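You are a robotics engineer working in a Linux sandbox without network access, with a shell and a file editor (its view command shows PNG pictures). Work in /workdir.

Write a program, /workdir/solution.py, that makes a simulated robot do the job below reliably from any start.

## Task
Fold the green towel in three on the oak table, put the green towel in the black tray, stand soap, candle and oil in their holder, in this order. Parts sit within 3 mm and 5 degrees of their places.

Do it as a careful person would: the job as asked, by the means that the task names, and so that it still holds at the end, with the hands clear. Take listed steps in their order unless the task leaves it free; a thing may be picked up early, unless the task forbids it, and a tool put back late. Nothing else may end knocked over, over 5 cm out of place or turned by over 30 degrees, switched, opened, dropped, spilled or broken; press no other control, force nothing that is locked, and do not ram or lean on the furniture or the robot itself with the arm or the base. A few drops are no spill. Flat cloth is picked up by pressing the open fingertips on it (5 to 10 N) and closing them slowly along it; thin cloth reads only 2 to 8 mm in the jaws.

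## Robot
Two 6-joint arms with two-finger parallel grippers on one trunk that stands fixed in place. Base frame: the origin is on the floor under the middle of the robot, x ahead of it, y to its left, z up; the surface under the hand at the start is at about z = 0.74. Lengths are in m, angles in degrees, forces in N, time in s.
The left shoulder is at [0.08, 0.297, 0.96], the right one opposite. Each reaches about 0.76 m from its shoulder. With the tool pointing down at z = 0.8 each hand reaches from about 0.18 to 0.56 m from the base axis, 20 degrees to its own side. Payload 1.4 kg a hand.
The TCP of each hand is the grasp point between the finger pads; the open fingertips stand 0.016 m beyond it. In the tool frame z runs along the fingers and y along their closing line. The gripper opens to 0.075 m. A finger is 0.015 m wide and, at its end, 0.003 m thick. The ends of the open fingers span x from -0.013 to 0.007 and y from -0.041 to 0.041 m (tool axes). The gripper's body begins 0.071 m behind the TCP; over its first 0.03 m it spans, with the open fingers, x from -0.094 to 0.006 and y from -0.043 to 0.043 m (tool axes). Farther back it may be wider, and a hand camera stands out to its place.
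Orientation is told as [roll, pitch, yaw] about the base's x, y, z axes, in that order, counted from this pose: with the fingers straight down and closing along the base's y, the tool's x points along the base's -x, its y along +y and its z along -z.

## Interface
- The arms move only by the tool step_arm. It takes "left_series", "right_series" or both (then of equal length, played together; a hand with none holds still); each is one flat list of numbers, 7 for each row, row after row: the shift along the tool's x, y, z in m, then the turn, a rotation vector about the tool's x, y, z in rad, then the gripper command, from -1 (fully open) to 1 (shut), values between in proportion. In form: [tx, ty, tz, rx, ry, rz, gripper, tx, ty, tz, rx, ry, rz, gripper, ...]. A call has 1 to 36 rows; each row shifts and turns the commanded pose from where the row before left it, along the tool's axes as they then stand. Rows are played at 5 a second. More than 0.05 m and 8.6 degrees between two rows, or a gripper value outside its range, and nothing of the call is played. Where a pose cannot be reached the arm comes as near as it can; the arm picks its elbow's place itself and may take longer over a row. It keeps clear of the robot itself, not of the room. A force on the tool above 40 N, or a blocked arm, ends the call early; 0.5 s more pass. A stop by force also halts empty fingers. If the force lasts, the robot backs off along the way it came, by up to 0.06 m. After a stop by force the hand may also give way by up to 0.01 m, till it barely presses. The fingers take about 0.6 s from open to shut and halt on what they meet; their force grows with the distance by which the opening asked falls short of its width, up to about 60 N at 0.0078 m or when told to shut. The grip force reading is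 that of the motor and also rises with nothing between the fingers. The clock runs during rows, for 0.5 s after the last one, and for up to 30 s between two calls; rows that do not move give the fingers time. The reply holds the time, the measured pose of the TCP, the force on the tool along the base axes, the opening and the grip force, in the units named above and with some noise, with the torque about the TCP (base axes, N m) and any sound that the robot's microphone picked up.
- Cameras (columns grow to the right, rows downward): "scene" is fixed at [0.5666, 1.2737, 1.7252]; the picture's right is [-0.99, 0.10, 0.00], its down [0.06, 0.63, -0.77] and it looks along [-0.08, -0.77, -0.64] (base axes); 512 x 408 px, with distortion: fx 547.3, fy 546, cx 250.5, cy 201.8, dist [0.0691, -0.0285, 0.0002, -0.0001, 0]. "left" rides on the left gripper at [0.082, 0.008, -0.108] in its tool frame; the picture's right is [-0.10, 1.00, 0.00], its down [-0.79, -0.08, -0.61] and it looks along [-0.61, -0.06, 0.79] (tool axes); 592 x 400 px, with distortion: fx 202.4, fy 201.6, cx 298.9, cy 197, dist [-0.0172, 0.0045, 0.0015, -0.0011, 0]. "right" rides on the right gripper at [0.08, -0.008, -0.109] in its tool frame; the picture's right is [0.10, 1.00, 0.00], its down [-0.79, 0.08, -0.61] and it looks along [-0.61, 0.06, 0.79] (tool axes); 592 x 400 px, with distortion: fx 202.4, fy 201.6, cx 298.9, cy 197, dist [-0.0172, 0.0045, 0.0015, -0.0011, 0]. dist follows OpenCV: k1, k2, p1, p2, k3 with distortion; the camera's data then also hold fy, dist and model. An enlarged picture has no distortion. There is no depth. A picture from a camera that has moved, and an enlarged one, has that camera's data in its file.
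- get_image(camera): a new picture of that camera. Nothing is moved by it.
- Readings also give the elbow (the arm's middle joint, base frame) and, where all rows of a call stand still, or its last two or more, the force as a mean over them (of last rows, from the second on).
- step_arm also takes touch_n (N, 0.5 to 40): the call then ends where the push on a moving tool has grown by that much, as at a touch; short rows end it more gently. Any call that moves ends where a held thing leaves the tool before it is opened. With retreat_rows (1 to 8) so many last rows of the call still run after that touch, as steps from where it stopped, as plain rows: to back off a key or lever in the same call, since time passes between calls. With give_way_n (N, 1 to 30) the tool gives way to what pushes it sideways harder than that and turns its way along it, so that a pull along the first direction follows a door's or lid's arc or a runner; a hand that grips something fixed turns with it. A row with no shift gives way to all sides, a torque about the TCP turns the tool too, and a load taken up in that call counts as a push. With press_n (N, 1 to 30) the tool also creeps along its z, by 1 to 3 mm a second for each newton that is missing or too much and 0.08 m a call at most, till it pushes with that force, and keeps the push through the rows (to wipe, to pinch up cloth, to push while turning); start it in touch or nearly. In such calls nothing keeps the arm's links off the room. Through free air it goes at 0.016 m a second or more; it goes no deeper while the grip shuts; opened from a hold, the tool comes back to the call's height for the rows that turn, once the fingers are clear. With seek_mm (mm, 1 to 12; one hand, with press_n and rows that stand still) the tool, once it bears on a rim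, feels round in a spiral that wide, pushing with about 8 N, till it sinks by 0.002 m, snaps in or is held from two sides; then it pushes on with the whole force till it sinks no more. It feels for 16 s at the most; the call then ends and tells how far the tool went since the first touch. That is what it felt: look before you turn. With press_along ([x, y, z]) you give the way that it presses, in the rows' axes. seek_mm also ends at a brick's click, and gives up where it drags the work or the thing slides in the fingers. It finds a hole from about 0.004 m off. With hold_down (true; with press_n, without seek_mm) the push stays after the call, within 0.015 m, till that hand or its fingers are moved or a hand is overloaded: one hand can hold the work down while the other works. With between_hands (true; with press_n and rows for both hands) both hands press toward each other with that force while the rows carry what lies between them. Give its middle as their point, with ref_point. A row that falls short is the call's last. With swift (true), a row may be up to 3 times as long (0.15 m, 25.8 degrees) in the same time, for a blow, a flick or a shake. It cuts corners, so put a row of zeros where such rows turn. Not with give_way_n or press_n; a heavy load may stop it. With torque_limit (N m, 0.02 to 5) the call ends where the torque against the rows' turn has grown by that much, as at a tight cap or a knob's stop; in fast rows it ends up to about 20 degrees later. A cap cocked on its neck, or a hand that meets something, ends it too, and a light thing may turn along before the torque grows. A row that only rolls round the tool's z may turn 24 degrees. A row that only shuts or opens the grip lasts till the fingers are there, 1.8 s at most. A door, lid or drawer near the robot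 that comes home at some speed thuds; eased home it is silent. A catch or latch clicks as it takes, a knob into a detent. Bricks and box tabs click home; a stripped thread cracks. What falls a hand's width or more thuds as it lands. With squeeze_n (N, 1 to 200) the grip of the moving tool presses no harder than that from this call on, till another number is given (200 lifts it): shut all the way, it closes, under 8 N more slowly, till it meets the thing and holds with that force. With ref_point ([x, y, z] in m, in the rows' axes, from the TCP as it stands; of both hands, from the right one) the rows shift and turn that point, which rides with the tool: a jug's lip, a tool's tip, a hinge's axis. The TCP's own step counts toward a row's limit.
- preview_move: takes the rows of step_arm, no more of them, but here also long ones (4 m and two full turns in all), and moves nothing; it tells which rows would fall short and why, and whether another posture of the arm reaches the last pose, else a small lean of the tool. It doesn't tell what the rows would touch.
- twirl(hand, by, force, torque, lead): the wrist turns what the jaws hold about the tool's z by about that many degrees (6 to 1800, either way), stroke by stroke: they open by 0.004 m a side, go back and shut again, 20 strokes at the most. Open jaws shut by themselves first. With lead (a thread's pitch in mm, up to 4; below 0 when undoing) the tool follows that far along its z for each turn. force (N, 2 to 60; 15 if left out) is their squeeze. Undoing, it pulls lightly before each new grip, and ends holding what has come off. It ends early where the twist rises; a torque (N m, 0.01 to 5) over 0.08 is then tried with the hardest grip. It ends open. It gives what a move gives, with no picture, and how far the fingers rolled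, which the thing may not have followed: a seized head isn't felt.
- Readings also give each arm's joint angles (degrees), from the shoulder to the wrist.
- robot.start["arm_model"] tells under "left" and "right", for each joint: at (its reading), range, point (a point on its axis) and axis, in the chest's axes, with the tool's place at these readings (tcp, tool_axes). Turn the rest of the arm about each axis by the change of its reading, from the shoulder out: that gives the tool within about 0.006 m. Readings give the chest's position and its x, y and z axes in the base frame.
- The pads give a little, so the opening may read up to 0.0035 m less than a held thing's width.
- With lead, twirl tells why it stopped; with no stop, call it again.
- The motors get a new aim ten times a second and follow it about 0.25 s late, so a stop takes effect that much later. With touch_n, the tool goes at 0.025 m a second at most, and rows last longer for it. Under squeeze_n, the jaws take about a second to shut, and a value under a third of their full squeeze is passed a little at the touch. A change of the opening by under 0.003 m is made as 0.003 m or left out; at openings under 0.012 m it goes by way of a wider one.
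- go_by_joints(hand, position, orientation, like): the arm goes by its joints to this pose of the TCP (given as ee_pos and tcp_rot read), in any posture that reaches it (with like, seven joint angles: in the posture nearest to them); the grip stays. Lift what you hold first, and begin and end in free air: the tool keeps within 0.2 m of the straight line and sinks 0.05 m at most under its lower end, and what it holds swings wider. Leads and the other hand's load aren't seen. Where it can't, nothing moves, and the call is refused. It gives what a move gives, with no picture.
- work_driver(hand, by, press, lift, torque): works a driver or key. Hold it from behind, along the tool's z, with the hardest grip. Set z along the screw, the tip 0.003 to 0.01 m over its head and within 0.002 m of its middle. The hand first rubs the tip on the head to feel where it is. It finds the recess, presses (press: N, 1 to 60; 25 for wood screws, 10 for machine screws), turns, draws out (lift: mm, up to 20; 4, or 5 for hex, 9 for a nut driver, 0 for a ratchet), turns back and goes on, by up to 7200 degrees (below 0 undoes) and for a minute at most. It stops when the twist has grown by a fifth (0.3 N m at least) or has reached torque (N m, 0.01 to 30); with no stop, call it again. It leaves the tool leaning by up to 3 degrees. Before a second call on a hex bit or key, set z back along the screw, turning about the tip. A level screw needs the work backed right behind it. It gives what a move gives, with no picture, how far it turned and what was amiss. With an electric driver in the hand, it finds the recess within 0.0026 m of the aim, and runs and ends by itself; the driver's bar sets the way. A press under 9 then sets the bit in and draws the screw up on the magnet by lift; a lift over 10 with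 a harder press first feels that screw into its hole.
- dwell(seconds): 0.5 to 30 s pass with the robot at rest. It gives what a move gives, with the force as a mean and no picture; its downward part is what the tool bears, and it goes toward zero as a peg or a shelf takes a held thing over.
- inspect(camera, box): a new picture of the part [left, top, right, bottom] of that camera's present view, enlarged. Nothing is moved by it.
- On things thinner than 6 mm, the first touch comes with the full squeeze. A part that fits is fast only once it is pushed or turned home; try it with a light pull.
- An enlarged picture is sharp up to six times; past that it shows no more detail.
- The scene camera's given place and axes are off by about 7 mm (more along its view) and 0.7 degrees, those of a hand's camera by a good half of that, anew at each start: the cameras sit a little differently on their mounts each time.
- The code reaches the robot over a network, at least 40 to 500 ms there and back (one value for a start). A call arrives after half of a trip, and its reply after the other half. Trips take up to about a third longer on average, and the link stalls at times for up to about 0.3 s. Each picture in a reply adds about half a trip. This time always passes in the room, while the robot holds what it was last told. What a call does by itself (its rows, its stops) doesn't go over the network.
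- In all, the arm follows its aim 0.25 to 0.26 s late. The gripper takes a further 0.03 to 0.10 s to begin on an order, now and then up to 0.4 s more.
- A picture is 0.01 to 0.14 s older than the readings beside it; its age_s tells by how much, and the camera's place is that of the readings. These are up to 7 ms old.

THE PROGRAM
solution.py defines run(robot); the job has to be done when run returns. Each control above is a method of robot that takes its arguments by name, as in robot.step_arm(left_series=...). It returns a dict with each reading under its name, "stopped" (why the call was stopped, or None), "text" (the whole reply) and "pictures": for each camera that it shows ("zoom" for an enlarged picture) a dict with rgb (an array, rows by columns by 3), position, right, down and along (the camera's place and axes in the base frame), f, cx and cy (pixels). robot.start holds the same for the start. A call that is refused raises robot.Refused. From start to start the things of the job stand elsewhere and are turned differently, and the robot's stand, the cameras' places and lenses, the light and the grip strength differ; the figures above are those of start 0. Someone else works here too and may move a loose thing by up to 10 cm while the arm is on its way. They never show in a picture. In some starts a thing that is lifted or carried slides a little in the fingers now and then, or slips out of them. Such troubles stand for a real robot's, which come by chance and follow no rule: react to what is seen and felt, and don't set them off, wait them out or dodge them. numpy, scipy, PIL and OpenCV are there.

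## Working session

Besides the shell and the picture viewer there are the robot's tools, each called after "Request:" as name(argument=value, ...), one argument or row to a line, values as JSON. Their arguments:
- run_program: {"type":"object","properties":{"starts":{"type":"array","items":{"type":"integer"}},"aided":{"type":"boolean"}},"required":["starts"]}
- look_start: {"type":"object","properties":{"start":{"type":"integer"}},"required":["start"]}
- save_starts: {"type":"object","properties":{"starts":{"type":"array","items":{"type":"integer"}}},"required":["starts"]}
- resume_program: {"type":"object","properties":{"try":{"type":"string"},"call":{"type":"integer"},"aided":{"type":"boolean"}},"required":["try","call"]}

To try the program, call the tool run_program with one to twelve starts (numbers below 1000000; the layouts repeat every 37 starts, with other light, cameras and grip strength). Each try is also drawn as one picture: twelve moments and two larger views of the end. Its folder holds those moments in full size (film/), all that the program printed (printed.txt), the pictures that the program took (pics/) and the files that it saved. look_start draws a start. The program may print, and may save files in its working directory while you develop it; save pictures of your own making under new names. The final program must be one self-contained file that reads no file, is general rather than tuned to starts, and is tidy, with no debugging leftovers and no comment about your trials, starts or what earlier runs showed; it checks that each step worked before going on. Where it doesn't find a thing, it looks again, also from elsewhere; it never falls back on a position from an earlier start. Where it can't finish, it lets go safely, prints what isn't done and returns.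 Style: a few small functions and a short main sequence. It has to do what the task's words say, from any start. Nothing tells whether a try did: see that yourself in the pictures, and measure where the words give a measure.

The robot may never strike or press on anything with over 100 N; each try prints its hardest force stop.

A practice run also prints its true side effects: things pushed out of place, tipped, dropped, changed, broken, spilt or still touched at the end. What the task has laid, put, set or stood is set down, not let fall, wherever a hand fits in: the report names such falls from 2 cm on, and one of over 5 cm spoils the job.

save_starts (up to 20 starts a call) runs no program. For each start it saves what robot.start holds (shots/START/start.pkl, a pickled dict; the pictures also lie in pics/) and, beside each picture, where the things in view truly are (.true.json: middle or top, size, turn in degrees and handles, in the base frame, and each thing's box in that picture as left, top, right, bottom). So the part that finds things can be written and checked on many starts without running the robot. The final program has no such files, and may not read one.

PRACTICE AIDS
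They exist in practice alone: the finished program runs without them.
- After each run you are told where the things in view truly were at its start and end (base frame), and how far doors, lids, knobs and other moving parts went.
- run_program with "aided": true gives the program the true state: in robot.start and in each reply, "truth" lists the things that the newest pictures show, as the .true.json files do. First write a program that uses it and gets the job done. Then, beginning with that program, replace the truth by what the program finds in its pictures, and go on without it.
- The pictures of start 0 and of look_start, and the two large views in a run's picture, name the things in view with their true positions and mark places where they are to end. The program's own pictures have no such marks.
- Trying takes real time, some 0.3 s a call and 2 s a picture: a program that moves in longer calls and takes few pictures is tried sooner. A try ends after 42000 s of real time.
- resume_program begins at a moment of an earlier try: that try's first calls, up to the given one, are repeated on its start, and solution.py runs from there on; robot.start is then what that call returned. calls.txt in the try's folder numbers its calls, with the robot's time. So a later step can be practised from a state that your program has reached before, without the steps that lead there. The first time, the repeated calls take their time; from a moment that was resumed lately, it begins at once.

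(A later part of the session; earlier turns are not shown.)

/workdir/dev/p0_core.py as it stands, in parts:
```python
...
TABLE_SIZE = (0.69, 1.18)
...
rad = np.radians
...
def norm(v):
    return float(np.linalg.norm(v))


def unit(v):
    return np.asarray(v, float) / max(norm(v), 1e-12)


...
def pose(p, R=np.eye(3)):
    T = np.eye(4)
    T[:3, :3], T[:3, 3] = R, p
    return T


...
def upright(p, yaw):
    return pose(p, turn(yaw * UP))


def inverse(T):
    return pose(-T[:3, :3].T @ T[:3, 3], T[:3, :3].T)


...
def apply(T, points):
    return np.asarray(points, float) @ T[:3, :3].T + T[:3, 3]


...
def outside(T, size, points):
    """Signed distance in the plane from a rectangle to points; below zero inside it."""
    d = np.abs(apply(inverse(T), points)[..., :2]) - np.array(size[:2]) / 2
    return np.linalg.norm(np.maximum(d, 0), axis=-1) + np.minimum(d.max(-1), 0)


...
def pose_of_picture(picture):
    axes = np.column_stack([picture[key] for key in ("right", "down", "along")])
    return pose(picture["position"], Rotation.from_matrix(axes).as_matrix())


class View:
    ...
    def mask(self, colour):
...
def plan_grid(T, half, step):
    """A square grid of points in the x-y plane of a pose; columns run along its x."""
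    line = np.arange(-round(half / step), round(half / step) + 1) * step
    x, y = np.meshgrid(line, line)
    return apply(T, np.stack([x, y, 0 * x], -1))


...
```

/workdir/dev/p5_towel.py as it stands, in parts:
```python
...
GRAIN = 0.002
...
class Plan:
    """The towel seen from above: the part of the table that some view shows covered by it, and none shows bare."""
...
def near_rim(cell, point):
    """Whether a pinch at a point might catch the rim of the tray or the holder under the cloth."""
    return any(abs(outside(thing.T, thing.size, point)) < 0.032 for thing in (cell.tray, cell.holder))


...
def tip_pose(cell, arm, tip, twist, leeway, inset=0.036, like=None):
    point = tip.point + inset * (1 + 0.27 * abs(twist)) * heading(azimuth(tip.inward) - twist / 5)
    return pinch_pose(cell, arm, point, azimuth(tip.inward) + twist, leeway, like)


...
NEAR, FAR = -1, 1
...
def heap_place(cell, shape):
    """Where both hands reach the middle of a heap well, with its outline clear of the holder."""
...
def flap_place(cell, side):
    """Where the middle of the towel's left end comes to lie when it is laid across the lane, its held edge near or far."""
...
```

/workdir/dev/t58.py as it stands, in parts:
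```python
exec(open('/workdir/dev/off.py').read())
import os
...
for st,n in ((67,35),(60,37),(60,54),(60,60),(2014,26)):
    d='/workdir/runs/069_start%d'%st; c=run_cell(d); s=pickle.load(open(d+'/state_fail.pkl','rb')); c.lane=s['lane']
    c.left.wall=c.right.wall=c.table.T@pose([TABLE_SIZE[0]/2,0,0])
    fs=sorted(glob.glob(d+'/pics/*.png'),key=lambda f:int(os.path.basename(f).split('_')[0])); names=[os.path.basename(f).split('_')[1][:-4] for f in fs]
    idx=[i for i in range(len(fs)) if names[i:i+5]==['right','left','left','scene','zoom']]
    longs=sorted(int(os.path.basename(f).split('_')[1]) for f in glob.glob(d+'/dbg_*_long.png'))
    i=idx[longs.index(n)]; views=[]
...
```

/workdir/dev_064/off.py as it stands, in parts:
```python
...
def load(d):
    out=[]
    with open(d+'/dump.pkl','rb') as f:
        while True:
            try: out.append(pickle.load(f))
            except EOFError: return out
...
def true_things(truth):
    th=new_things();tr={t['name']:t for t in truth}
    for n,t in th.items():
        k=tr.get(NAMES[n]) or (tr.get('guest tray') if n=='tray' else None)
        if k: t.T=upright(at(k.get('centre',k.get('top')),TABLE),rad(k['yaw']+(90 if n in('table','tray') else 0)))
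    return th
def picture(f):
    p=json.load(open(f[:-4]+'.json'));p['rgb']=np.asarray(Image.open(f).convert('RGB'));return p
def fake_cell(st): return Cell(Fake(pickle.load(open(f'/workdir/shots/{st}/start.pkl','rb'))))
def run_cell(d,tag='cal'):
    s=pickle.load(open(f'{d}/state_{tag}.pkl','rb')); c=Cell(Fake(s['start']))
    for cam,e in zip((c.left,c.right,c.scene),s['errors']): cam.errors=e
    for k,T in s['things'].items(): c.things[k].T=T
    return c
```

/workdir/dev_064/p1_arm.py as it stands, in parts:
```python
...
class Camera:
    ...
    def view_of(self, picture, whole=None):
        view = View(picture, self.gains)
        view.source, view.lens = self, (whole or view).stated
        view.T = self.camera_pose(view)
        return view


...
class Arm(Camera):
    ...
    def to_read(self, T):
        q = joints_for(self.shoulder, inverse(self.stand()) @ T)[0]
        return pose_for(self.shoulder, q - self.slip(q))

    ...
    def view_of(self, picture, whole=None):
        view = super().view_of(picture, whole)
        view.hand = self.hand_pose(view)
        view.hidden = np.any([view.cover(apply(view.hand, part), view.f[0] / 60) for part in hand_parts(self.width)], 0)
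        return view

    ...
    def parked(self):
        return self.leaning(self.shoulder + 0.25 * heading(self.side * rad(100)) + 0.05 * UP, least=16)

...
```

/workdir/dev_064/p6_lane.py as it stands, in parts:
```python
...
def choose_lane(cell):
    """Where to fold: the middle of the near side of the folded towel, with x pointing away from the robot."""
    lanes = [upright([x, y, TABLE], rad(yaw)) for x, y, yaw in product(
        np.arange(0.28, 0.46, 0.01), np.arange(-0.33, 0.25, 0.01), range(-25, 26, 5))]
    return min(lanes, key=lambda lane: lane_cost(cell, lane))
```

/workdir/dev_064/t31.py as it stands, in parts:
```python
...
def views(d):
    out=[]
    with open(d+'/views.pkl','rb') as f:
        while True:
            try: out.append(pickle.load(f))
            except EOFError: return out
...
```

```bash
cd /workdir; diff dev_064/p5_towel.py dev/p5_towel.py | grep '^<' | cut -c3- | head -120; diff dev_064/p7_fold.py dev/p7_fold.py | grep '^<' | cut -c3-; python dev/t52.py 069
```

```text
        self.cream = cream & self.mask
    def tips(self):
        """The points of the outline that stick out, the sharpest first."""
            if share[i] < 0.42 and all(norm(self.outline[i] - tip.point) > 0.04 for tip in tips):
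        """Pose and size of the smallest rectangle round the towel, its long side along x."""
        middle, size, angle = cv2.minAreaRect(self.outline[:, :2].astype(np.float32))
def stand_by(cell, arms, distance=0.06):
        point = apply(cell.lane, [distance, 0.17 * arm.side, 0.16])
def look_over(cell, distance):
    stand_by(cell, cell.arms, min(max(distance, 0.02), 0.16))
    return plan_round(cell, apply(cell.lane, [distance, 0, 0]), [arm.look() for arm in cell.arms])
LOWER = [[0, 0, 0.58], [0, 0, 0.53], [0.28, 0, 0.26]]
FLAPS = [[-0.21, 0, 0.34], [-0.26, 0, 0.27], [-0.16, 0, 0.19], [-0.06, 0, 0.09], [0, 0, 0.035]]
def heap_place(cell):
    return place - np.clip(norm((place - cell.left.shoulder)[:2]) - 0.46, 0, 0.09) * heading(cell.left.bearing(place))
    goal, plan = heap_place(cell), find_towel(cell)
        free = points[outside(cell.tray.T, TRAY_SIZE, points) > 0.045]
def take_lowest(cell, twist):
    """Hang the towel from the left hand, lower it, and pinch the corner that comes down first; returns the right hand's twist to it."""
    left, right = cell.arms
    place = apply(cell.lane, [0.1, -0.08, 0])
    place += left.nearer(place, 0.56)
    away = upright(place, azimuth(cell.lane[:3, 0]) + rad(85))
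    park(right)
    carry({left: [at(left.tip, TABLE + 0.35), apply(away, LOWER[0])]}, {left: azimuth(-away[:3, 0]) + twist}, rest=10)
    corners(cell, 'dangle', left.tip - 0.28 * UP, 0.42); log('LONG', 0.55, (left.tip[2] - corners(cell)[:, 2]).round(2)) #D
    carry({left: apply(away, LOWER[1:])}, {left: yaw_of(left.T)}, step=0.025)
    plan = Plan(cell, [look_down(right, apply(away, [-0.05, 0, 0]), 0.25)], place, 0.25)
    tip = best_tip(cell, right, plan.tips, lambda tip: tip.point @ away[:3, 0] + 0.2 * tip.bluntness)
    show_plan(cell, plan, 'trail', [tip.point]); log('END', tip.point[:2].round(2), round(np.degrees(azimuth(tip.inward))), round(tip.bluntness, 2), corner_error(cell, tip.point)) #D
    return pinch_tip(cell, right, tip, 0, 90)
def lay_flap(cell, twists):
    """Stretch the towel between the hands and lay it down trailing toward the robot; returns the pose of its left end."""
        return {cell.left: points, cell.right: points - span * end[:3, 1] + 0.03 * UP}
    end = upright(apply(cell.lane, [0.25, np.clip(0.07 - cell.lane[1, 3], -0.07, 0.05), 0]), azimuth(cell.lane[:3, 0]) / 2 + rad(14))
    end = shifted(end, cell.left.nearer(end[:3, 3], 0.64))
    end = shifted(end, -max(apply(inverse(cell.right.wall) @ end, [0, -0.42, 0])[0] + 0.1, 0) * cell.right.wall[:3, 0])
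    way, span = apply(end, FLAPS), norm(cell.left.tip - cell.right.tip) - 0.01
    yaws = {arm: azimuth(-arm.side * end[:3, 1]) + twist for arm, twist in twists.items()}
    return end
def flap_tip(cell, end):
    places, views = [end @ upright(0, swing) @ pose([-0.24, -0.03, 0]) for swing in (0, rad(30))], []
    for shift in ([0, 0, 0], [-0.02, 0.08, 0]):
        plan = plan_round(cell, apply(places[0], [0.1, -0.1, 0]), views)
        tips = [plan.corner_near(T[:3, 3], T[:3, 0] - 0.6 * T[:3, 1], within) for T, within in zip(places, (0.14, 0.1))]
def pinch_flap(cell, end):
    left, right = cell.arms
    let_go(right)
    tip = flap_tip(cell, end)
    if tip_pose(cell, right, tip, rad(45), 15, 0.05) is None:
        carry({left: [left.tip + [-0.01, 0.03, 0]]}, {left: yaw_of(left.T) - rad(45)})
    pinch_tip(cell, right, tip, rad(45), 15)
    """Open the crumpled towel till the hands hold both ends of a short edge; the left one keeps its corner meanwhile."""
    for again in (False, True):
        try:
            if again:
                twists[cell.right] = take_lowest(cell, twists[cell.left])
            return pinch_flap(cell, lay_flap(cell, twists))
        except Failed:
            log('AGAIN'); log('WHY', sys.exc_info()[1]) #D
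            if again or not holds_cloth(cell.left):
                raise
    def ends(distance, height):
        return apply(cell.lane, [[distance, span / 2, height], [distance, -span / 2, height]])
def change_ends(cell):
    """Lay the towel down with its free end toward the robot, and take it by that; returns whether that end lay all open."""
    hang_and_lay(cell, FREE_END_OPEN)
    plan = look_over(cell, 0.06)
    tips = [plan.corner_near(apply(cell.lane, [0, arm.side * WIDTH / 2, 0]), cell.lane[:3, :2] @ [1, -arm.side], 0.19) for arm in cell.arms]
    span = norm(tips[0].point - tips[1].point) if all(tips) else 0
    show_plan(cell, plan, 'near', [tip.point for tip in tips if tip]) #D
    if not (0.16 < span < WIDTH + 0.03 and peg(cell, [tip.point + 0.038 * tip.inward for tip in tips])):
        raise Failed("the towel's free end does not lie open")
    length = plan.edge_near(edge_frame(tips[0].point, tips[1].point))[1]
    log('SWAP', round(length, 3), round(span, 3), [round(t.bluntness, 2) for t in tips], round(np.degrees(np.arccos(tips[0].inward @ tips[1].inward)))) #D
    return min(length, span) > WIDTH - 0.025


def spread_out(cell, again):
    """Hang the towel from a short edge, after a failure from its ends in turn, and lay it along the lane with its near half flat."""
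    take_short_edge(cell)
    for _ in range(3 if again else 0):
        if change_ends(cell):
def fold_towel(cell, again):
    spread_out(cell, again)
    if share < 0.5 and spot(cell, cell.tray, close):
    if share < 0.5 or norm((cell.tray.T - before)[:3, 3]) < 0.012:
2014 
    r:c2@23 l:c1@38 S441 again | near99 l:c0@38 r:c2@80 S455 r:c1@35 S204 S224 NOTOPEN
    r:c1@34 l:c3@74 S431 again | near41 REACH@take_short_edge/take_free_edge
    r:c1@78 l:c3@79 S416 again | near62 l:c2@26 r:c1@77 S428 turned again | far112 l:c3@33 r:c0@46 S422 r:c2@37 S219 S258 swap29/29 S230 S242 GOOD
204 EXC
60 
    r:c2@28 REACH@take_short_edge/draw_out
    r:c1@42 l:c3@35 S458 again | near74 NO CORNER OF THE TOWEL IS WITHIN REACH ['STEP', 'FOLD@take_short_edge/take_free_edge
    r:c1@30 l:c2@64 S427 again | near74 l:c2@43 r:c1@22 S428 again | far60 l:c3@60 r:c1@41 S482 again | near77 l:c3@43 r:c0@86 S446 again | far60 l:c3@43 r:c0@42 S465 again | near77 l:c2@39 r:c1@34 S421 r:c3@16 S222 S236 swap29/29 S218 S237 GOOD
62 
    r:c2@24 l:c1@25 S429 again | near93 l:c0@20 r:c2@40 S473 r:c1@26 S209 S267 swap17/17 S105 S114 A MOVE WAS STOPPED: STOPPED IN ROW 12 (RIGHT HAND): T@hang_and_lay/lead
    r:c0@86 l:c2@102 S449 again | near56 l:c3@44 r:c1@77 S337 | far123 l:c2@30 NOPINCH@take_short_edge/take_free_edge
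    r:c1@30 l:c2@33 S412 r:c3@35 S228 S253 swap28/28 S222 S241 GOOD
66 
    r:c2@21 l:c1@27 S436 again | near136 l:c0@24 r:c3@30 S431 turned again | far139 l:c1@30 r:c2@37 S435 turned again | near137 l:c0@26 r:c3@29 S438 turned again | far138 l:c1@28 r:c2@38 S434 turned again | near139 l:c0@27 r:c3@32 S435 turned again | far132 l:c1@31 r:c2@39 THE TOWEL DOES NOT COME OPEN ['STEP', 'FOLD_TOWEL', '@fold_towel/spread_out
    r:c2@24 l:c1@29 S437 again | near135 l:c3@187 r:c2@32 S365 turned again | far81 l:c1@80 r:c2@14 S475 again | near97 l:c0@23 r:c3@15 S388 turned again | far129 NO CORNER OF THE TOWEL IS WITHIN REACH ['STEP', 'FOLD@take_short_edge/take_free_edge
    r:c2@42 l:c1@30 S433 again | near136 NO CORNER OF THE TOWEL IS WITHIN REACH ['STEP', 'FOLD@take_short_edge/take_free_edge
67 
    r:c2@31 l:c1@34 S421 again | near123 l:c0@24 r:c3@21 S424 r:c1@39 S252 S237 swap19/19 S157 S158 swap16/23 S218 S256 swap29/29 S229 S247 GOOD
    r:c2@47 l:c3@37 S365 again | near46 NO CORNER OF THE TOWEL IS WITHIN REACH ['STEP', 'FOLD@take_short_edge/take_free_edge
    r:c1@117 l:c3@27 S424 r:c0@30 S207 S222 NOTOPEN
70 
    r:c2@26 l:c1@31 S444 again | near110 l:c0@48 r:c3@66 S373 turned r:c1@28 S223 S255 NOTOPEN
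    r:c1@14 l:c3@56 S397 r:c2@34 S246 S281 NOTOPEN
    r:c2@39 l:c0@73 S499 r:c1@36 S238 S275 swap29/29 S227 S244 GOOD
71 
    r:c2@26 l:c1@77 S511 again | near72 l:c0@40 r:c2@78 S425 r:c1@29 S205 S210 swap21/22 S199 S197 NOTOPEN
    r:c2@10 l:c0@82 S444 r:c1@37 S201 S221 swap16/16 S134 S141 NOTOPEN
    r:c2@37 l:c0@56 S460 again | near48 l:c0@44 r:c3@102 S435 again | far79 l:c1@25 r:c3@24 S529 r:c0@27 S237 S270 swap18/29 S225 S235 swap13/29 S230 S250 swap15/29 S223 S243 GOOD
1 7 5 14
```

```bash
cd /workdir; cat dev/off.py dev/sel.py dev/rows.py; ls runs/069_start66/dbg_*long* runs/069_start60/dbg_*long* runs/069_start67/dbg_*long* runs/069_start2014/dbg_*long* | tr '\n' ' '
```

```text
# offline helpers
import glob
exec(''.join(open(f).read() for f in sorted(glob.glob('/workdir/dev/p[0-9]_*.py'))))
import pickle,json,time,sys
from PIL import Image
np.set_printoptions(precision=3,suppress=True,linewidth=220)
NAMES={'table':'oak table','tray':'black tray','holder':'stone holder','soap':'guest soap','candle':'votive candle','oil':'bath oil','towel':'green towel'}
def load(d):
    out=[]
    with open(d+'/dump.pkl','rb') as f:
        while True:
            try: out.append(pickle.load(f))
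            except EOFError: return out
class Fake:
    def __init__(s,start): s.start=start
def img(v): return np.ascontiguousarray((np.clip(v.rgb,0,1)*255).astype(np.uint8))
def sheet(ims,cols,w,path='/workdir/tmp/a.png'):
    h=max(int(im.shape[0]*w/im.shape[1]) for im in ims);W=Image.new('RGB',(w*min(cols,len(ims)),h*((len(ims)+cols-1)//cols)))
    for k,im in enumerate(ims): W.paste(Image.fromarray(im).resize((w,int(im.shape[0]*w/im.shape[1])),Image.LANCZOS),(w*(k%cols),h*(k//cols)))
    W.save(path)
def draw(im,v,pts,col=(0,255,255),closed=True):
    cv2.polylines(im,[(np.clip(v.pixels(pts),-1e4,1e4)*16).round().astype(np.int32)],closed,col,1,cv2.LINE_AA,4)
def true_things(truth):
    th=new_things();tr={t['name']:t for t in truth}
    for n,t in th.items():
        k=tr.get(NAMES[n]) or (tr.get('guest tray') if n=='tray' else None)
        if k: t.T=upright(at(k.get('centre',k.get('top')),TABLE),rad(k['yaw']+(90 if n in('table','tray') else 0)))
    return th
def picture(f):
    p=json.load(open(f[:-4]+'.json'));p['rgb']=np.asarray(Image.open(f).convert('RGB'));return p
def fake_cell(st): return Cell(Fake(pickle.load(open(f'/workdir/shots/{st}/start.pkl','rb'))))
def run_cell(d,tag='cal'):
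    s=pickle.load(open(f'{d}/state_{tag}.pkl','rb')); c=Cell(Fake(s['start']))
    for cam,e in zip((c.left,c.right,c.scene),s['errors']): cam.errors=e
    for k,T in s['things'].items(): c.things[k].T=T
    return c
import sys,glob,os
from PIL import Image, ImageDraw
# usage: sel.py w cols run:start:n,n,a-b ...
w,cols=int(sys.argv[1]),int(sys.argv[2]);fs=[]
for a in sys.argv[3:]:
    r,s,ns=a.split(':')
    for n in ns.split(','):
        lo,hi=(list(map(int,n.split('-')))*2)[:2] if '-' not in n else map(int,n.split('-'))
        for i in range(lo,hi+1): fs+=glob.glob('/workdir/runs/%s_start%s/dbg_%02d_*'%(r.zfill(3),s,i))
h=int(w*0.88);W=Image.new('RGB',(w*min(cols,len(fs)),h*-(-len(fs)//cols)))
for k,f in enumerate(fs):
    im=Image.open(f).convert('RGB');s=min(w/im.width,h/im.height);im=im.resize((int(im.width*s),int(im.height*s)),Image.LANCZOS);ImageDraw.Draw(im).text((3,3),f.split('start')[1].replace('/dbg_',' ')[:-4],fill=(255,255,0));W.paste(im,(w*(k%cols),h*(k//cols)))
W.save('/workdir/tmp/a.png');print(W.size)
import sys,glob,os,fnmatch
from PIL import Image, ImageDraw
# usage: rows.py run starts 'tags' w cols [skip] -> one row per start
run=sys.argv[1].zfill(3);pats=sys.argv[3].split(',');w=int(sys.argv[4]);cols=int(sys.argv[5]);skip=int(sys.argv[6]) if sys.argv[6:] else 0
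ds=sorted(glob.glob('/workdir/runs/%s_*'%run)) if sys.argv[2]=='all' else [d for s in sys.argv[2].split(',') for d in glob.glob('/workdir/runs/%s_start%s'%(run,s))]
h=int(w*0.85);W=Image.new('RGB',(w*cols,h*len(ds)))
for r,d in enumerate(ds):
  fs=[f for f in sorted(glob.glob(d+'/dbg_*.png'),key=lambda f:int(os.path.basename(f).split('_')[1])) if any(fnmatch.fnmatch(os.path.basename(f)[4:-4].split('_',1)[1],p) for p in pats)][skip:skip+cols]
  for k,f in enumerate(fs):
    im=Image.open(f).convert('RGB');s=min(w/im.width,h/im.height);im=im.resize((int(im.width*s),int(im.height*s)),Image.LANCZOS);ImageDraw.Draw(im).text((3,3),d.split('start')[1]+' '+os.path.basename(f)[4:-4],fill=(255,255,0));W.paste(im,(w*k,h*r))
W.save('/workdir/tmp/a.png');print(W.size)
runs/069_start2014/dbg_08_long.png runs/069_start2014/dbg_26_long.png runs/069_start2014/dbg_36_long.png runs/069_start2014/dbg_41_long.png runs/069_start60/dbg_37_long.png runs/069_start60/dbg_48_long.png runs/069_start60/dbg_54_long.png runs/069_start60/dbg_60_long.png runs/069_start60/dbg_66_long.png runs/069_start60/dbg_73_long.png runs/069_start66/dbg_08_long.png runs/069_start66/dbg_14_long.png runs/069_start66/dbg_19_long.png runs/069_start66/dbg_25_long.png runs/069_start66/dbg_30_long.png runs/069_start66/dbg_36_long.png runs/069_start66/dbg_48_long.png runs/069_start66/dbg_53_long.png runs/069_start66/dbg_59_long.png runs/069_start66/dbg_64_long.png runs/069_start66/dbg_75_long.png runs/069_start67/dbg_08_long.png runs/069_start67/dbg_35_long.png 
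```

```bash
cd /workdir; python dev/sel.py 380 3 69:67:35 69:60:37 69:66:64,75 69:2014:26 69:66:14
```

```text
(1140, 668)
```

View /workdir/tmp/a.png

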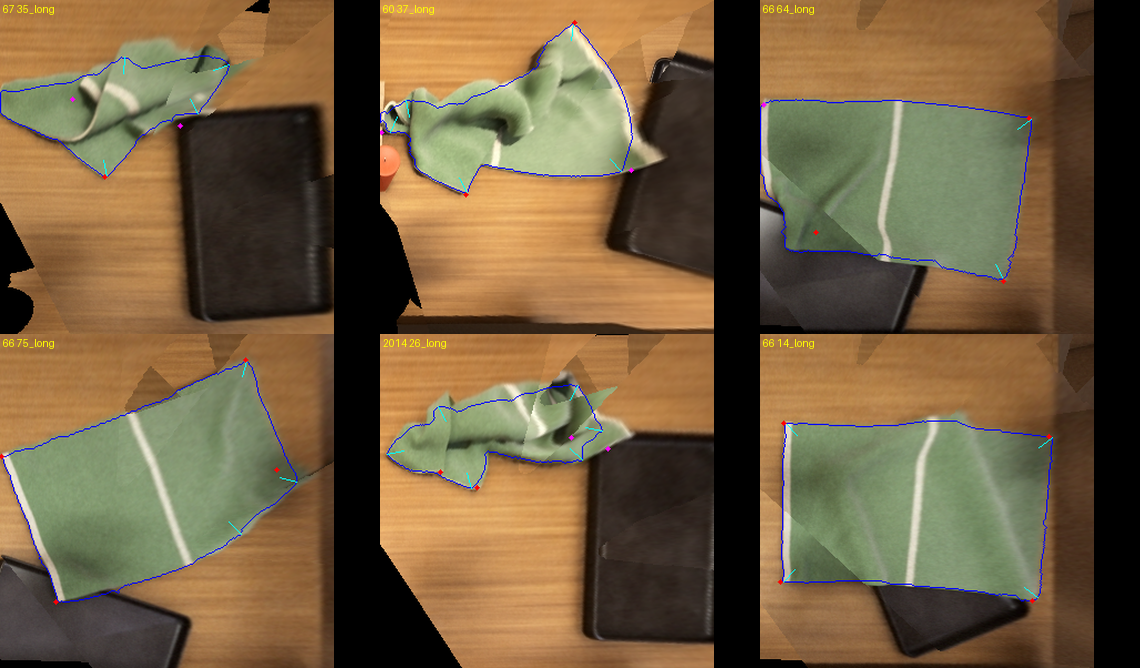

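```bash
cd /workdir; cat > dev/t59.py <<'EOF'
exec(open('/workdir/dev/off.py').read())
import os
for st,n in ((67,35),(60,37),(2014,26)):
    d='/workdir/runs/069_start%d'%st; c=run_cell(d); s=pickle.load(open(d+'/state_fail.pkl','rb')); c.lane=s['lane']
    for k,T in s['things'].items(): c.things[k].T=T
    c.left.wall=c.right.wall=c.table.T@pose([TABLE_SIZE[0]/2,0,0])
    fs=sorted(glob.glob(d+'/pics/*.png'),key=lambda f:int(os.path.basename(f).split('_')[0])); names=[os.path.basename(f).split('_')[1][:-4] for f in fs]
    idx=[i for i in range(len(fs)) if names[i:i+5]==['right','left','left','scene','zoom']]
    longs=sorted(int(os.path.basename(f).split('_')[1]) for f in glob.glob(d+'/dbg_*_long.png'))
    i=idx[longs.index(n)]; views=[]
    for f,nm in zip(fs[i:i+3],names[i:]):
        a=getattr(c,nm); p=picture(f); a.read=pose_of_picture(p)@inverse(a.mount); a.width=0.055; views.append(a.view_of(p))
    whole=c.scene.view_of(picture(fs[i+3])); views=[c.scene.view_of(picture(fs[i+4]),whole)]+views
    plan=Plan(c,views,apply(flap_place(c,FAR),[0,-0.21,0]),0.3)
    print(st,'lane',c.lane[:2,3],'hands',c.left.tip,c.right.tip)
    there=c.right.read
    for tip in plan.tips:
        c.right.read=there; a=tip_pose(c,c.left,tip,0,90) is not None
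        c.right.read=c.right.to_read(c.right.parked()); b=tip_pose(c,c.left,tip,0,90) is not None
        print('  ',tip.point[:2],round(tip.bluntness,2),a,b,near_rim(c,tip.point+0.036*tip.inward))
EOF
python dev/t59.py
```

```text
67 lane [ 0.32 -0.12] hands [ 0.351 -0.105  0.936] [ 0.471 -0.475  0.936]
   [ 0.679 -0.417] 0.31 False False False
   [ 0.477 -0.197] 0.31 False False False
   [ 0.693 -0.229] 0.36 False False False
   [ 0.591 -0.361] 0.38 False False False
60 lane [ 0.3  -0.27] hands [ 0.288 -0.167  0.936] [ 0.403 -0.567  0.935]
   [ 0.378 -0.257] 0.3 False False False
   [ 0.682 -0.449] 0.3 False False False
   [ 0.416 -0.535] 0.37 False False False
   [ 0.486 -0.119] 0.38 False False True
   [ 0.544 -0.147] 0.42 False False False
2014 lane [ 0.33 -0.05] hands [ 0.359 -0.036  0.976] [ 0.482 -0.407  0.935]
   [ 0.631 -0.335] 0.3 False False True
   [ 0.579 -0.299] 0.3 False False False
   [ 0.675 -0.039] 0.32 False False False
   [0.589 0.053] 0.33 True True False
   [ 0.527 -0.099] 0.33 True True False
   [ 0.713 -0.291] 0.36 False False False
```

```bash
cd /workdir; cat > dev/t60.py <<'EOF'
exec(open('/workdir/dev/off.py').read())
import os
def plans(d):
    out=[]
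    with open(d+'/plans.pkl','rb') as f:
        while True:
            try: out.append(pickle.load(f))
            except Exception: return out
def remake(p):
    plan=Plan.__new__(Plan); n=p['masks'].shape[1]
    m=np.unpackbits(p['masks'],axis=-1)[...,:n].astype(bool)
    plan.mask,plan.cream,plan.unseen=m[:3]; plan.grid=plan_grid(pose(p['mid']),(n-1)/2*GRAIN,GRAIN); plan.loop=p['loop']; plan.outline=plan.grid[tuple(plan.loop.T[::-1])]
    return plan
if __name__=='__main__':
  rows=[]
  for d in sorted(glob.glob('/workdir/runs/*/plans.pkl')):
    d=os.path.dirname(d)
    for p in plans(d):
        if p['tag']!='flaps' or p['k'] is None or not len(p['marks']): continue
        plan=remake(p); m=p['marks'][0]
        near=[t for t in plan.tips if norm(t.point-m)<0.16]
        e=lambda t: np.linalg.norm((p['k']-t.point)[:,:2],axis=1).min()
        ch=min(near,key=lambda t:norm(t.point-m),default=None)
        if ch is None: continue
        rows.append((e(ch),ch.bluntness,ch.bulk))
        if e(ch)>0.03 and any(e(t)<0.02 for t in near): print(d[-16:],p['n'],'chosen',round(e(ch),3),round(ch.bluntness,2),round(ch.bulk,2),[(round(e(t),3),round(t.bluntness,2),round(t.bulk,2)) for t in near if t is not ch])
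  rows=np.array(rows); g=rows[:,0]<0.02
  print(len(rows),g.sum()); print(np.percentile(rows[g,1:],[0,2,10,50,90,98,100],axis=0).T); print(np.percentile(rows[~g,1:],[0,2,10,50,90,98,100],axis=0).T)
EOF
python dev/t60.py
```

```text
uns/058_start418 29 chosen 0.042 0.4 0.49 [(np.float64(0.002), 0.26, 0.23)]
runs/060_start63 34 chosen 0.08 0.39 0.48 [(np.float64(0.008), 0.3, 0.25)]
runs/060_start63 44 chosen 0.112 0.35 0.35 [(np.float64(0.003), 0.29, 0.42), (np.float64(0.019), 0.36, 0.31)]
runs/060_start68 61 chosen 0.043 0.39 0.28 [(np.float64(0.003), 0.3, 0.32)]
runs/069_start66 7 chosen 0.117 0.26 0.34 [(np.float64(0.002), 0.28, 0.26)]
runs/069_start66 18 chosen 0.131 0.22 0.33 [(np.float64(0.003), 0.29, 0.27)]
runs/069_start66 29 chosen 0.124 0.26 0.34 [(np.float64(0.002), 0.29, 0.27)]
190 166
[[0.251 0.268 0.281 0.298 0.329 0.386 0.401]
 [0.206 0.228 0.259 0.269 0.298 0.358 0.44 ]]
[[0.221 0.237 0.271 0.387 0.413 0.418 0.419]
 [0.28  0.284 0.295 0.376 0.46  0.483 0.485]]
```

```bash
cd /workdir; python dev/rows.py 69 66 flaps 300 4; ls runs/069_start66 | grep flaps | tr '\n' ' '; python dev/sel.py 300 4 69:66:7,12,13,17,18,19
```

```text
(1200, 255)
dbg_07_flaps.png dbg_13_flaps.png dbg_18_flaps.png dbg_24_flaps.png dbg_29_flaps.png dbg_35_flaps.png dbg_46_flaps.png dbg_47_flaps.png dbg_52_flaps.png dbg_57_flaps.png dbg_58_flaps.png dbg_63_flaps.png dbg_73_flaps.png dbg_74_flaps.png (1200, 528)
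```

View /workdir/tmp/a.png

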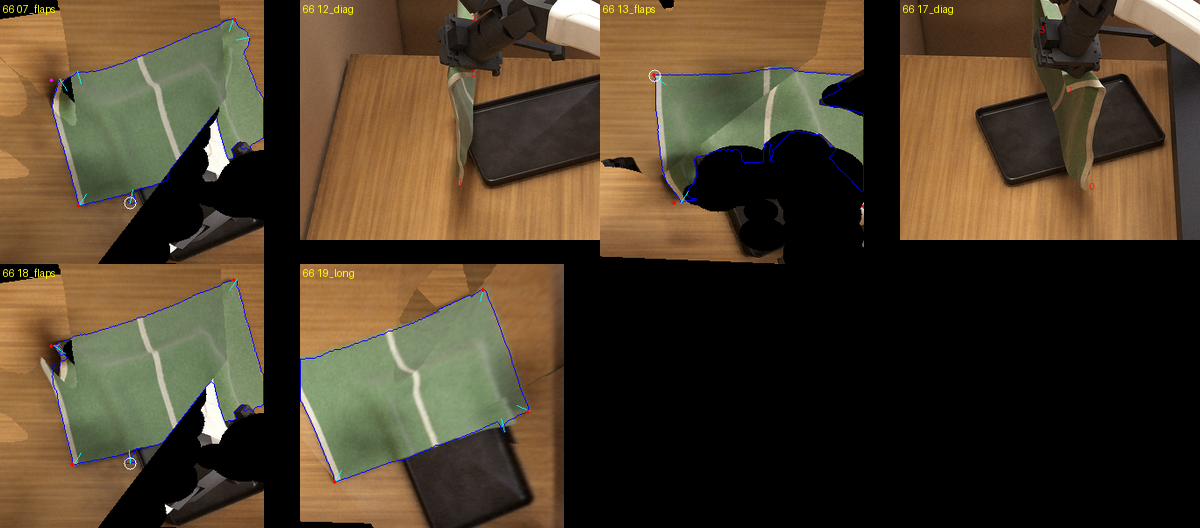

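```bash
cd /workdir; cat > dev/t61.py <<'EOF'
__name__='x'
exec(open('/workdir/dev/t60.py').read())
scores={'old':lambda t:4*t.bluntness,'a':lambda t:3*t.bluntness+6*t.bulk,'b':lambda t:4*abs(t.bluntness-0.28)+8*t.bulk,'c':lambda t:4*abs(t.bluntness-0.28)+8*abs(t.bulk-0.26),'d':lambda t:4*abs(t.bluntness-0.28)+4*t.bulk,'e':lambda t:4*t.bluntness+8*max(t.bulk,0.27)}
res={k:[] for k in scores}; res2={k:[] for k in scores}; ids=[]
for d in sorted(glob.glob('/workdir/runs/*/plans.pkl')):
    d=os.path.dirname(d); ps=plans(d)
    if int(d.split('/')[-1][:3])<56 or not os.path.exists(d+'/state_clear.pkl'): continue
    c=run_cell(d,'clear'); c.lane=pickle.load(open(d+'/state_clear.pkl','rb'))['lane']; c.left.wall=c.right.wall=c.table.T@pose([TABLE_SIZE[0]/2,0,0])
    for p in ps:
        if p['k'] is None: continue
        e=lambda t: np.linalg.norm((p['k']-t.point)[:,:2],axis=1).min()
        if p['tag']=='flaps':
            plan=remake(p); side=min((FAR,NEAR),key=lambda s:norm(apply(flap_place(c,s),[0.13*s,0,0])-p['hands'][0]))
            places=[flap_place(c,side)@upright([0.13*side,0,0],sw*side)@pose([-0.24*side,-0.03,0]) for sw in (0,rad(30))]
            ids.append((d[-14:],p['n']))
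            for k,f in scores.items():
                tips=[]
                for T,w in zip(places,(0.14,0.1)):
                    cs=[t for t in plan.tips if norm((t.point-T[:3,3])[:2])<w and t.inward@unit(T[:3,:2]@[side,-0.6])>0.4]
                    tips.append(min(cs,key=lambda t:norm((t.point-T[:3,3])[:2])/w+f(t),default=None))
                tips=[t for t in tips if t and norm(t.point-p['hands'][0])>0.17]
                res[k].append(e(tips[0]) if tips else -1)
        if p['tag']=='close':
            plan=remake(p); w=(plan.mask.shape[0]-1)/2*GRAIN-0.06; m=p['marks'][0]
            cs=[t for t in plan.tips if norm((t.point-m)[:2])<w]
            if len(cs)>1:
                for k,f in scores.items(): res2[k].append(e(min(cs,key=lambda t:norm((t.point-m)[:2])/w+f(t))))
for k in scores:
    r=np.array(res[k]); q=np.array(res2[k]); print(k,len(r),(r<0).sum(),(r>0.025).sum(),'close',len(q),(q>0.025).sum(),[ids[i] for i in np.where((r>0.025)!=(np.array(res['old'])>0.025))[0]])
EOF
python dev/t61.py
```

```text
old 298 109 26 close 32 14 []
a 298 109 24 close 32 14 [('ns/060_start70', 30), ('ns/069_start66', 7), ('ns/069_start66', 18), ('ns/069_start66', 29)]
b 298 109 25 close 32 13 [('ns/060_start70', 30), ('ns/069_start66', 7), ('ns/069_start66', 18), ('ns/069_start66', 29), ('ns/069_start67', 43)]
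c 298 109 25 close 32 14 [('ns/060_start70', 30), ('ns/069_start66', 7), ('ns/069_start66', 18), ('ns/069_start66', 29), ('ns/069_start67', 43)]
d 298 109 23 close 32 13 [('ns/069_start66', 7), ('ns/069_start66', 18), ('ns/069_start66', 29)]
e 298 109 25 close 32 14 [('ns/060_start70', 30), ('ns/069_start66', 7), ('ns/069_start66', 18), ('ns/069_start66', 29), ('ns/069_start67', 43)]
```

```bash
cd /workdir; cat > dev/t62.py <<'EOF'
exec(open('/workdir/dev/off.py').read())
out=[]
for st in range(37):
    c=fake_cell(st); tr=json.load(open(glob.glob('/workdir/shots/%d/pics/*scene.true.json'%st)[0]))
    tr=tr['things'] if isinstance(tr,dict) else tr
    th=true_things(tr)
    ds=sorted(d for d in glob.glob('/workdir/runs/*/state_clear.pkl') if int(d.split('start')[1].split('/')[0].split('_')[0])%37==st)
    s=pickle.load(open(ds[-1],'rb'))
    for k,T in s['things'].items(): c.things[k].T=T
    c.lane=choose_lane(c); v=c.scene.view_of(c.robot.start['pictures']['scene'])
    plan=Plan(c,[v],c.table.T[:3,3],0.7)
    points = plan.grid[::3, ::3][plan.mask[::3, ::3]]
    points = points[np.argsort(np.linalg.norm(points - points.mean(0), axis=1))]
    goal=heap_place(c,plan.outline-points[0]); ways=np.linspace(points,goal,12)
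    o=[outside(t.T,t.size,ways).min(0) for t in (c.tray,c.holder)]
    print(st,points[0][:2],goal[:2],round(plan.area,3),'tray',round(o[0][0],3),round((o[0]>0.045).mean(),2),'holder',round(o[1][0],3),round((o[1]>0.045).mean(),2))
EOF
python dev/t62.py
```

```text
0 [0.525 0.033] [0.41 0.06] 0.033 tray 0.234 1.0 holder 0.226 1.0
1 [ 0.496 -0.12 ] [0.39 0.05] 0.043 tray 0.134 0.99 holder 0.253 1.0
2 [ 0.457 -0.237] [0.37 0.01] 0.038 tray 0.164 0.98 holder 0.174 1.0
3 [ 0.508 -0.022] [0.409 0.001] 0.039 tray 0.301 1.0 holder 0.209 1.0
4 [ 0.462 -0.244] [ 0.34  -0.065] 0.028 tray 0.132 1.0 holder 0.221 1.0
5 [ 0.393 -0.401] [ 0.312 -0.094] 0.032 tray 0.236 1.0 holder 0.234 1.0
6 [ 0.585 -0.11 ] [ 0.43  -0.014] 0.032 tray 0.263 1.0 holder 0.18 1.0
7 [ 0.523 -0.129] [0.39 0.06] 0.029 tray 0.096 0.94 holder 0.208 1.0
8 [ 0.488 -0.119] [0.413 0.005] 0.039 tray 0.224 1.0 holder 0.367 1.0
9 [ 0.59  -0.076] [0.44 0.06] 0.032 tray 0.149 0.99 holder 0.363 1.0
10 [ 0.425 -0.138] [ 0.36  -0.039] 0.024 tray 0.284 1.0 holder 0.149 1.0
11 [ 0.372 -0.111] [0.39 0.03] 0.038 tray 0.245 1.0 holder 0.239 1.0
12 [ 0.528 -0.042] [0.39 0.04] 0.033 tray 0.226 1.0 holder 0.226 1.0
13 [ 0.452 -0.115] [0.39 0.04] 0.038 tray 0.191 1.0 holder 0.3 1.0
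14 [ 0.436 -0.496] [ 0.323 -0.15 ] 0.028 tray 0.125 0.93 holder 0.138 1.0
15 [0.476 0.015] [0.38 0.01] 0.032 tray 0.264 1.0 holder 0.173 1.0
16 [ 0.415 -0.044] [0.39 0.04] 0.024 tray 0.26 1.0 holder 0.257 1.0
17 [ 0.518 -0.214] [0.41 0.06] 0.028 tray 0.196 1.0 holder 0.255 1.0
18 [ 0.388 -0.339] [ 0.312 -0.094] 0.032 tray 0.138 1.0 holder 0.221 1.0
19 [0.55  0.017] [0.39 0.06] 0.027 tray 0.216 1.0 holder 0.239 1.0
20 [0.53  0.009] [0.421 0.002] 0.035 tray 0.221 1.0 holder 0.092 0.9
21 [0.516 0.164] [0.39 0.06] 0.033 tray 0.162 1.0 holder 0.31 1.0
22 [ 0.531 -0.319] [0.42 0.05] 0.039 tray 0.049 0.52 holder 0.195 1.0
23 [ 0.46  -0.434] [ 0.292 -0.104] 0.041 tray 0.122 0.9 holder 0.132 1.0
24 [0.448 0.038] [0.39 0.06] 0.033 tray 0.27 1.0 holder 0.415 1.0
25 [ 0.557 -0.246] [ 0.347 -0.059] 0.03 tray 0.216 1.0 holder 0.228 1.0
26 [ 0.483 -0.03 ] [0.39 0.06] 0.039 tray 0.238 1.0 holder 0.339 1.0
27 [ 0.545 -0.187] [ 0.37  -0.039] 0.029 tray 0.259 1.0 holder 0.196 1.0
28 [ 0.516 -0.092] [0.38 0.02] 0.029 tray 0.228 1.0 holder 0.143 1.0
29 [0.44  0.123] [0.38 0.12] 0.038 tray 0.148 0.97 holder 0.232 1.0
30 [ 0.487 -0.048] [ 0.38 -0.03] 0.029 tray 0.284 1.0 holder 0.166 1.0
31 [0.396 0.023] [0.39 0.06] 0.03 tray 0.21 1.0 holder 0.28 1.0
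32 [0.463 0.03 ] [0.41 0.06] 0.032 tray 0.278 1.0 holder 0.377 1.0
33 [ 0.57  -0.189] [0.39 0.  ] 0.033 tray 0.097 0.84 holder 0.32 1.0
34 [ 0.507 -0.257] [ 0.311 -0.152] 0.039 tray 0.26 1.0 holder 0.161 1.0
35 [ 0.512 -0.162] [0.39 0.01] 0.039 tray 0.15 1.0 holder 0.232 1.0
36 [ 0.579 -0.027] [0.37 0.02] 0.037 tray 0.205 1.0 holder 0.142 0.99
```

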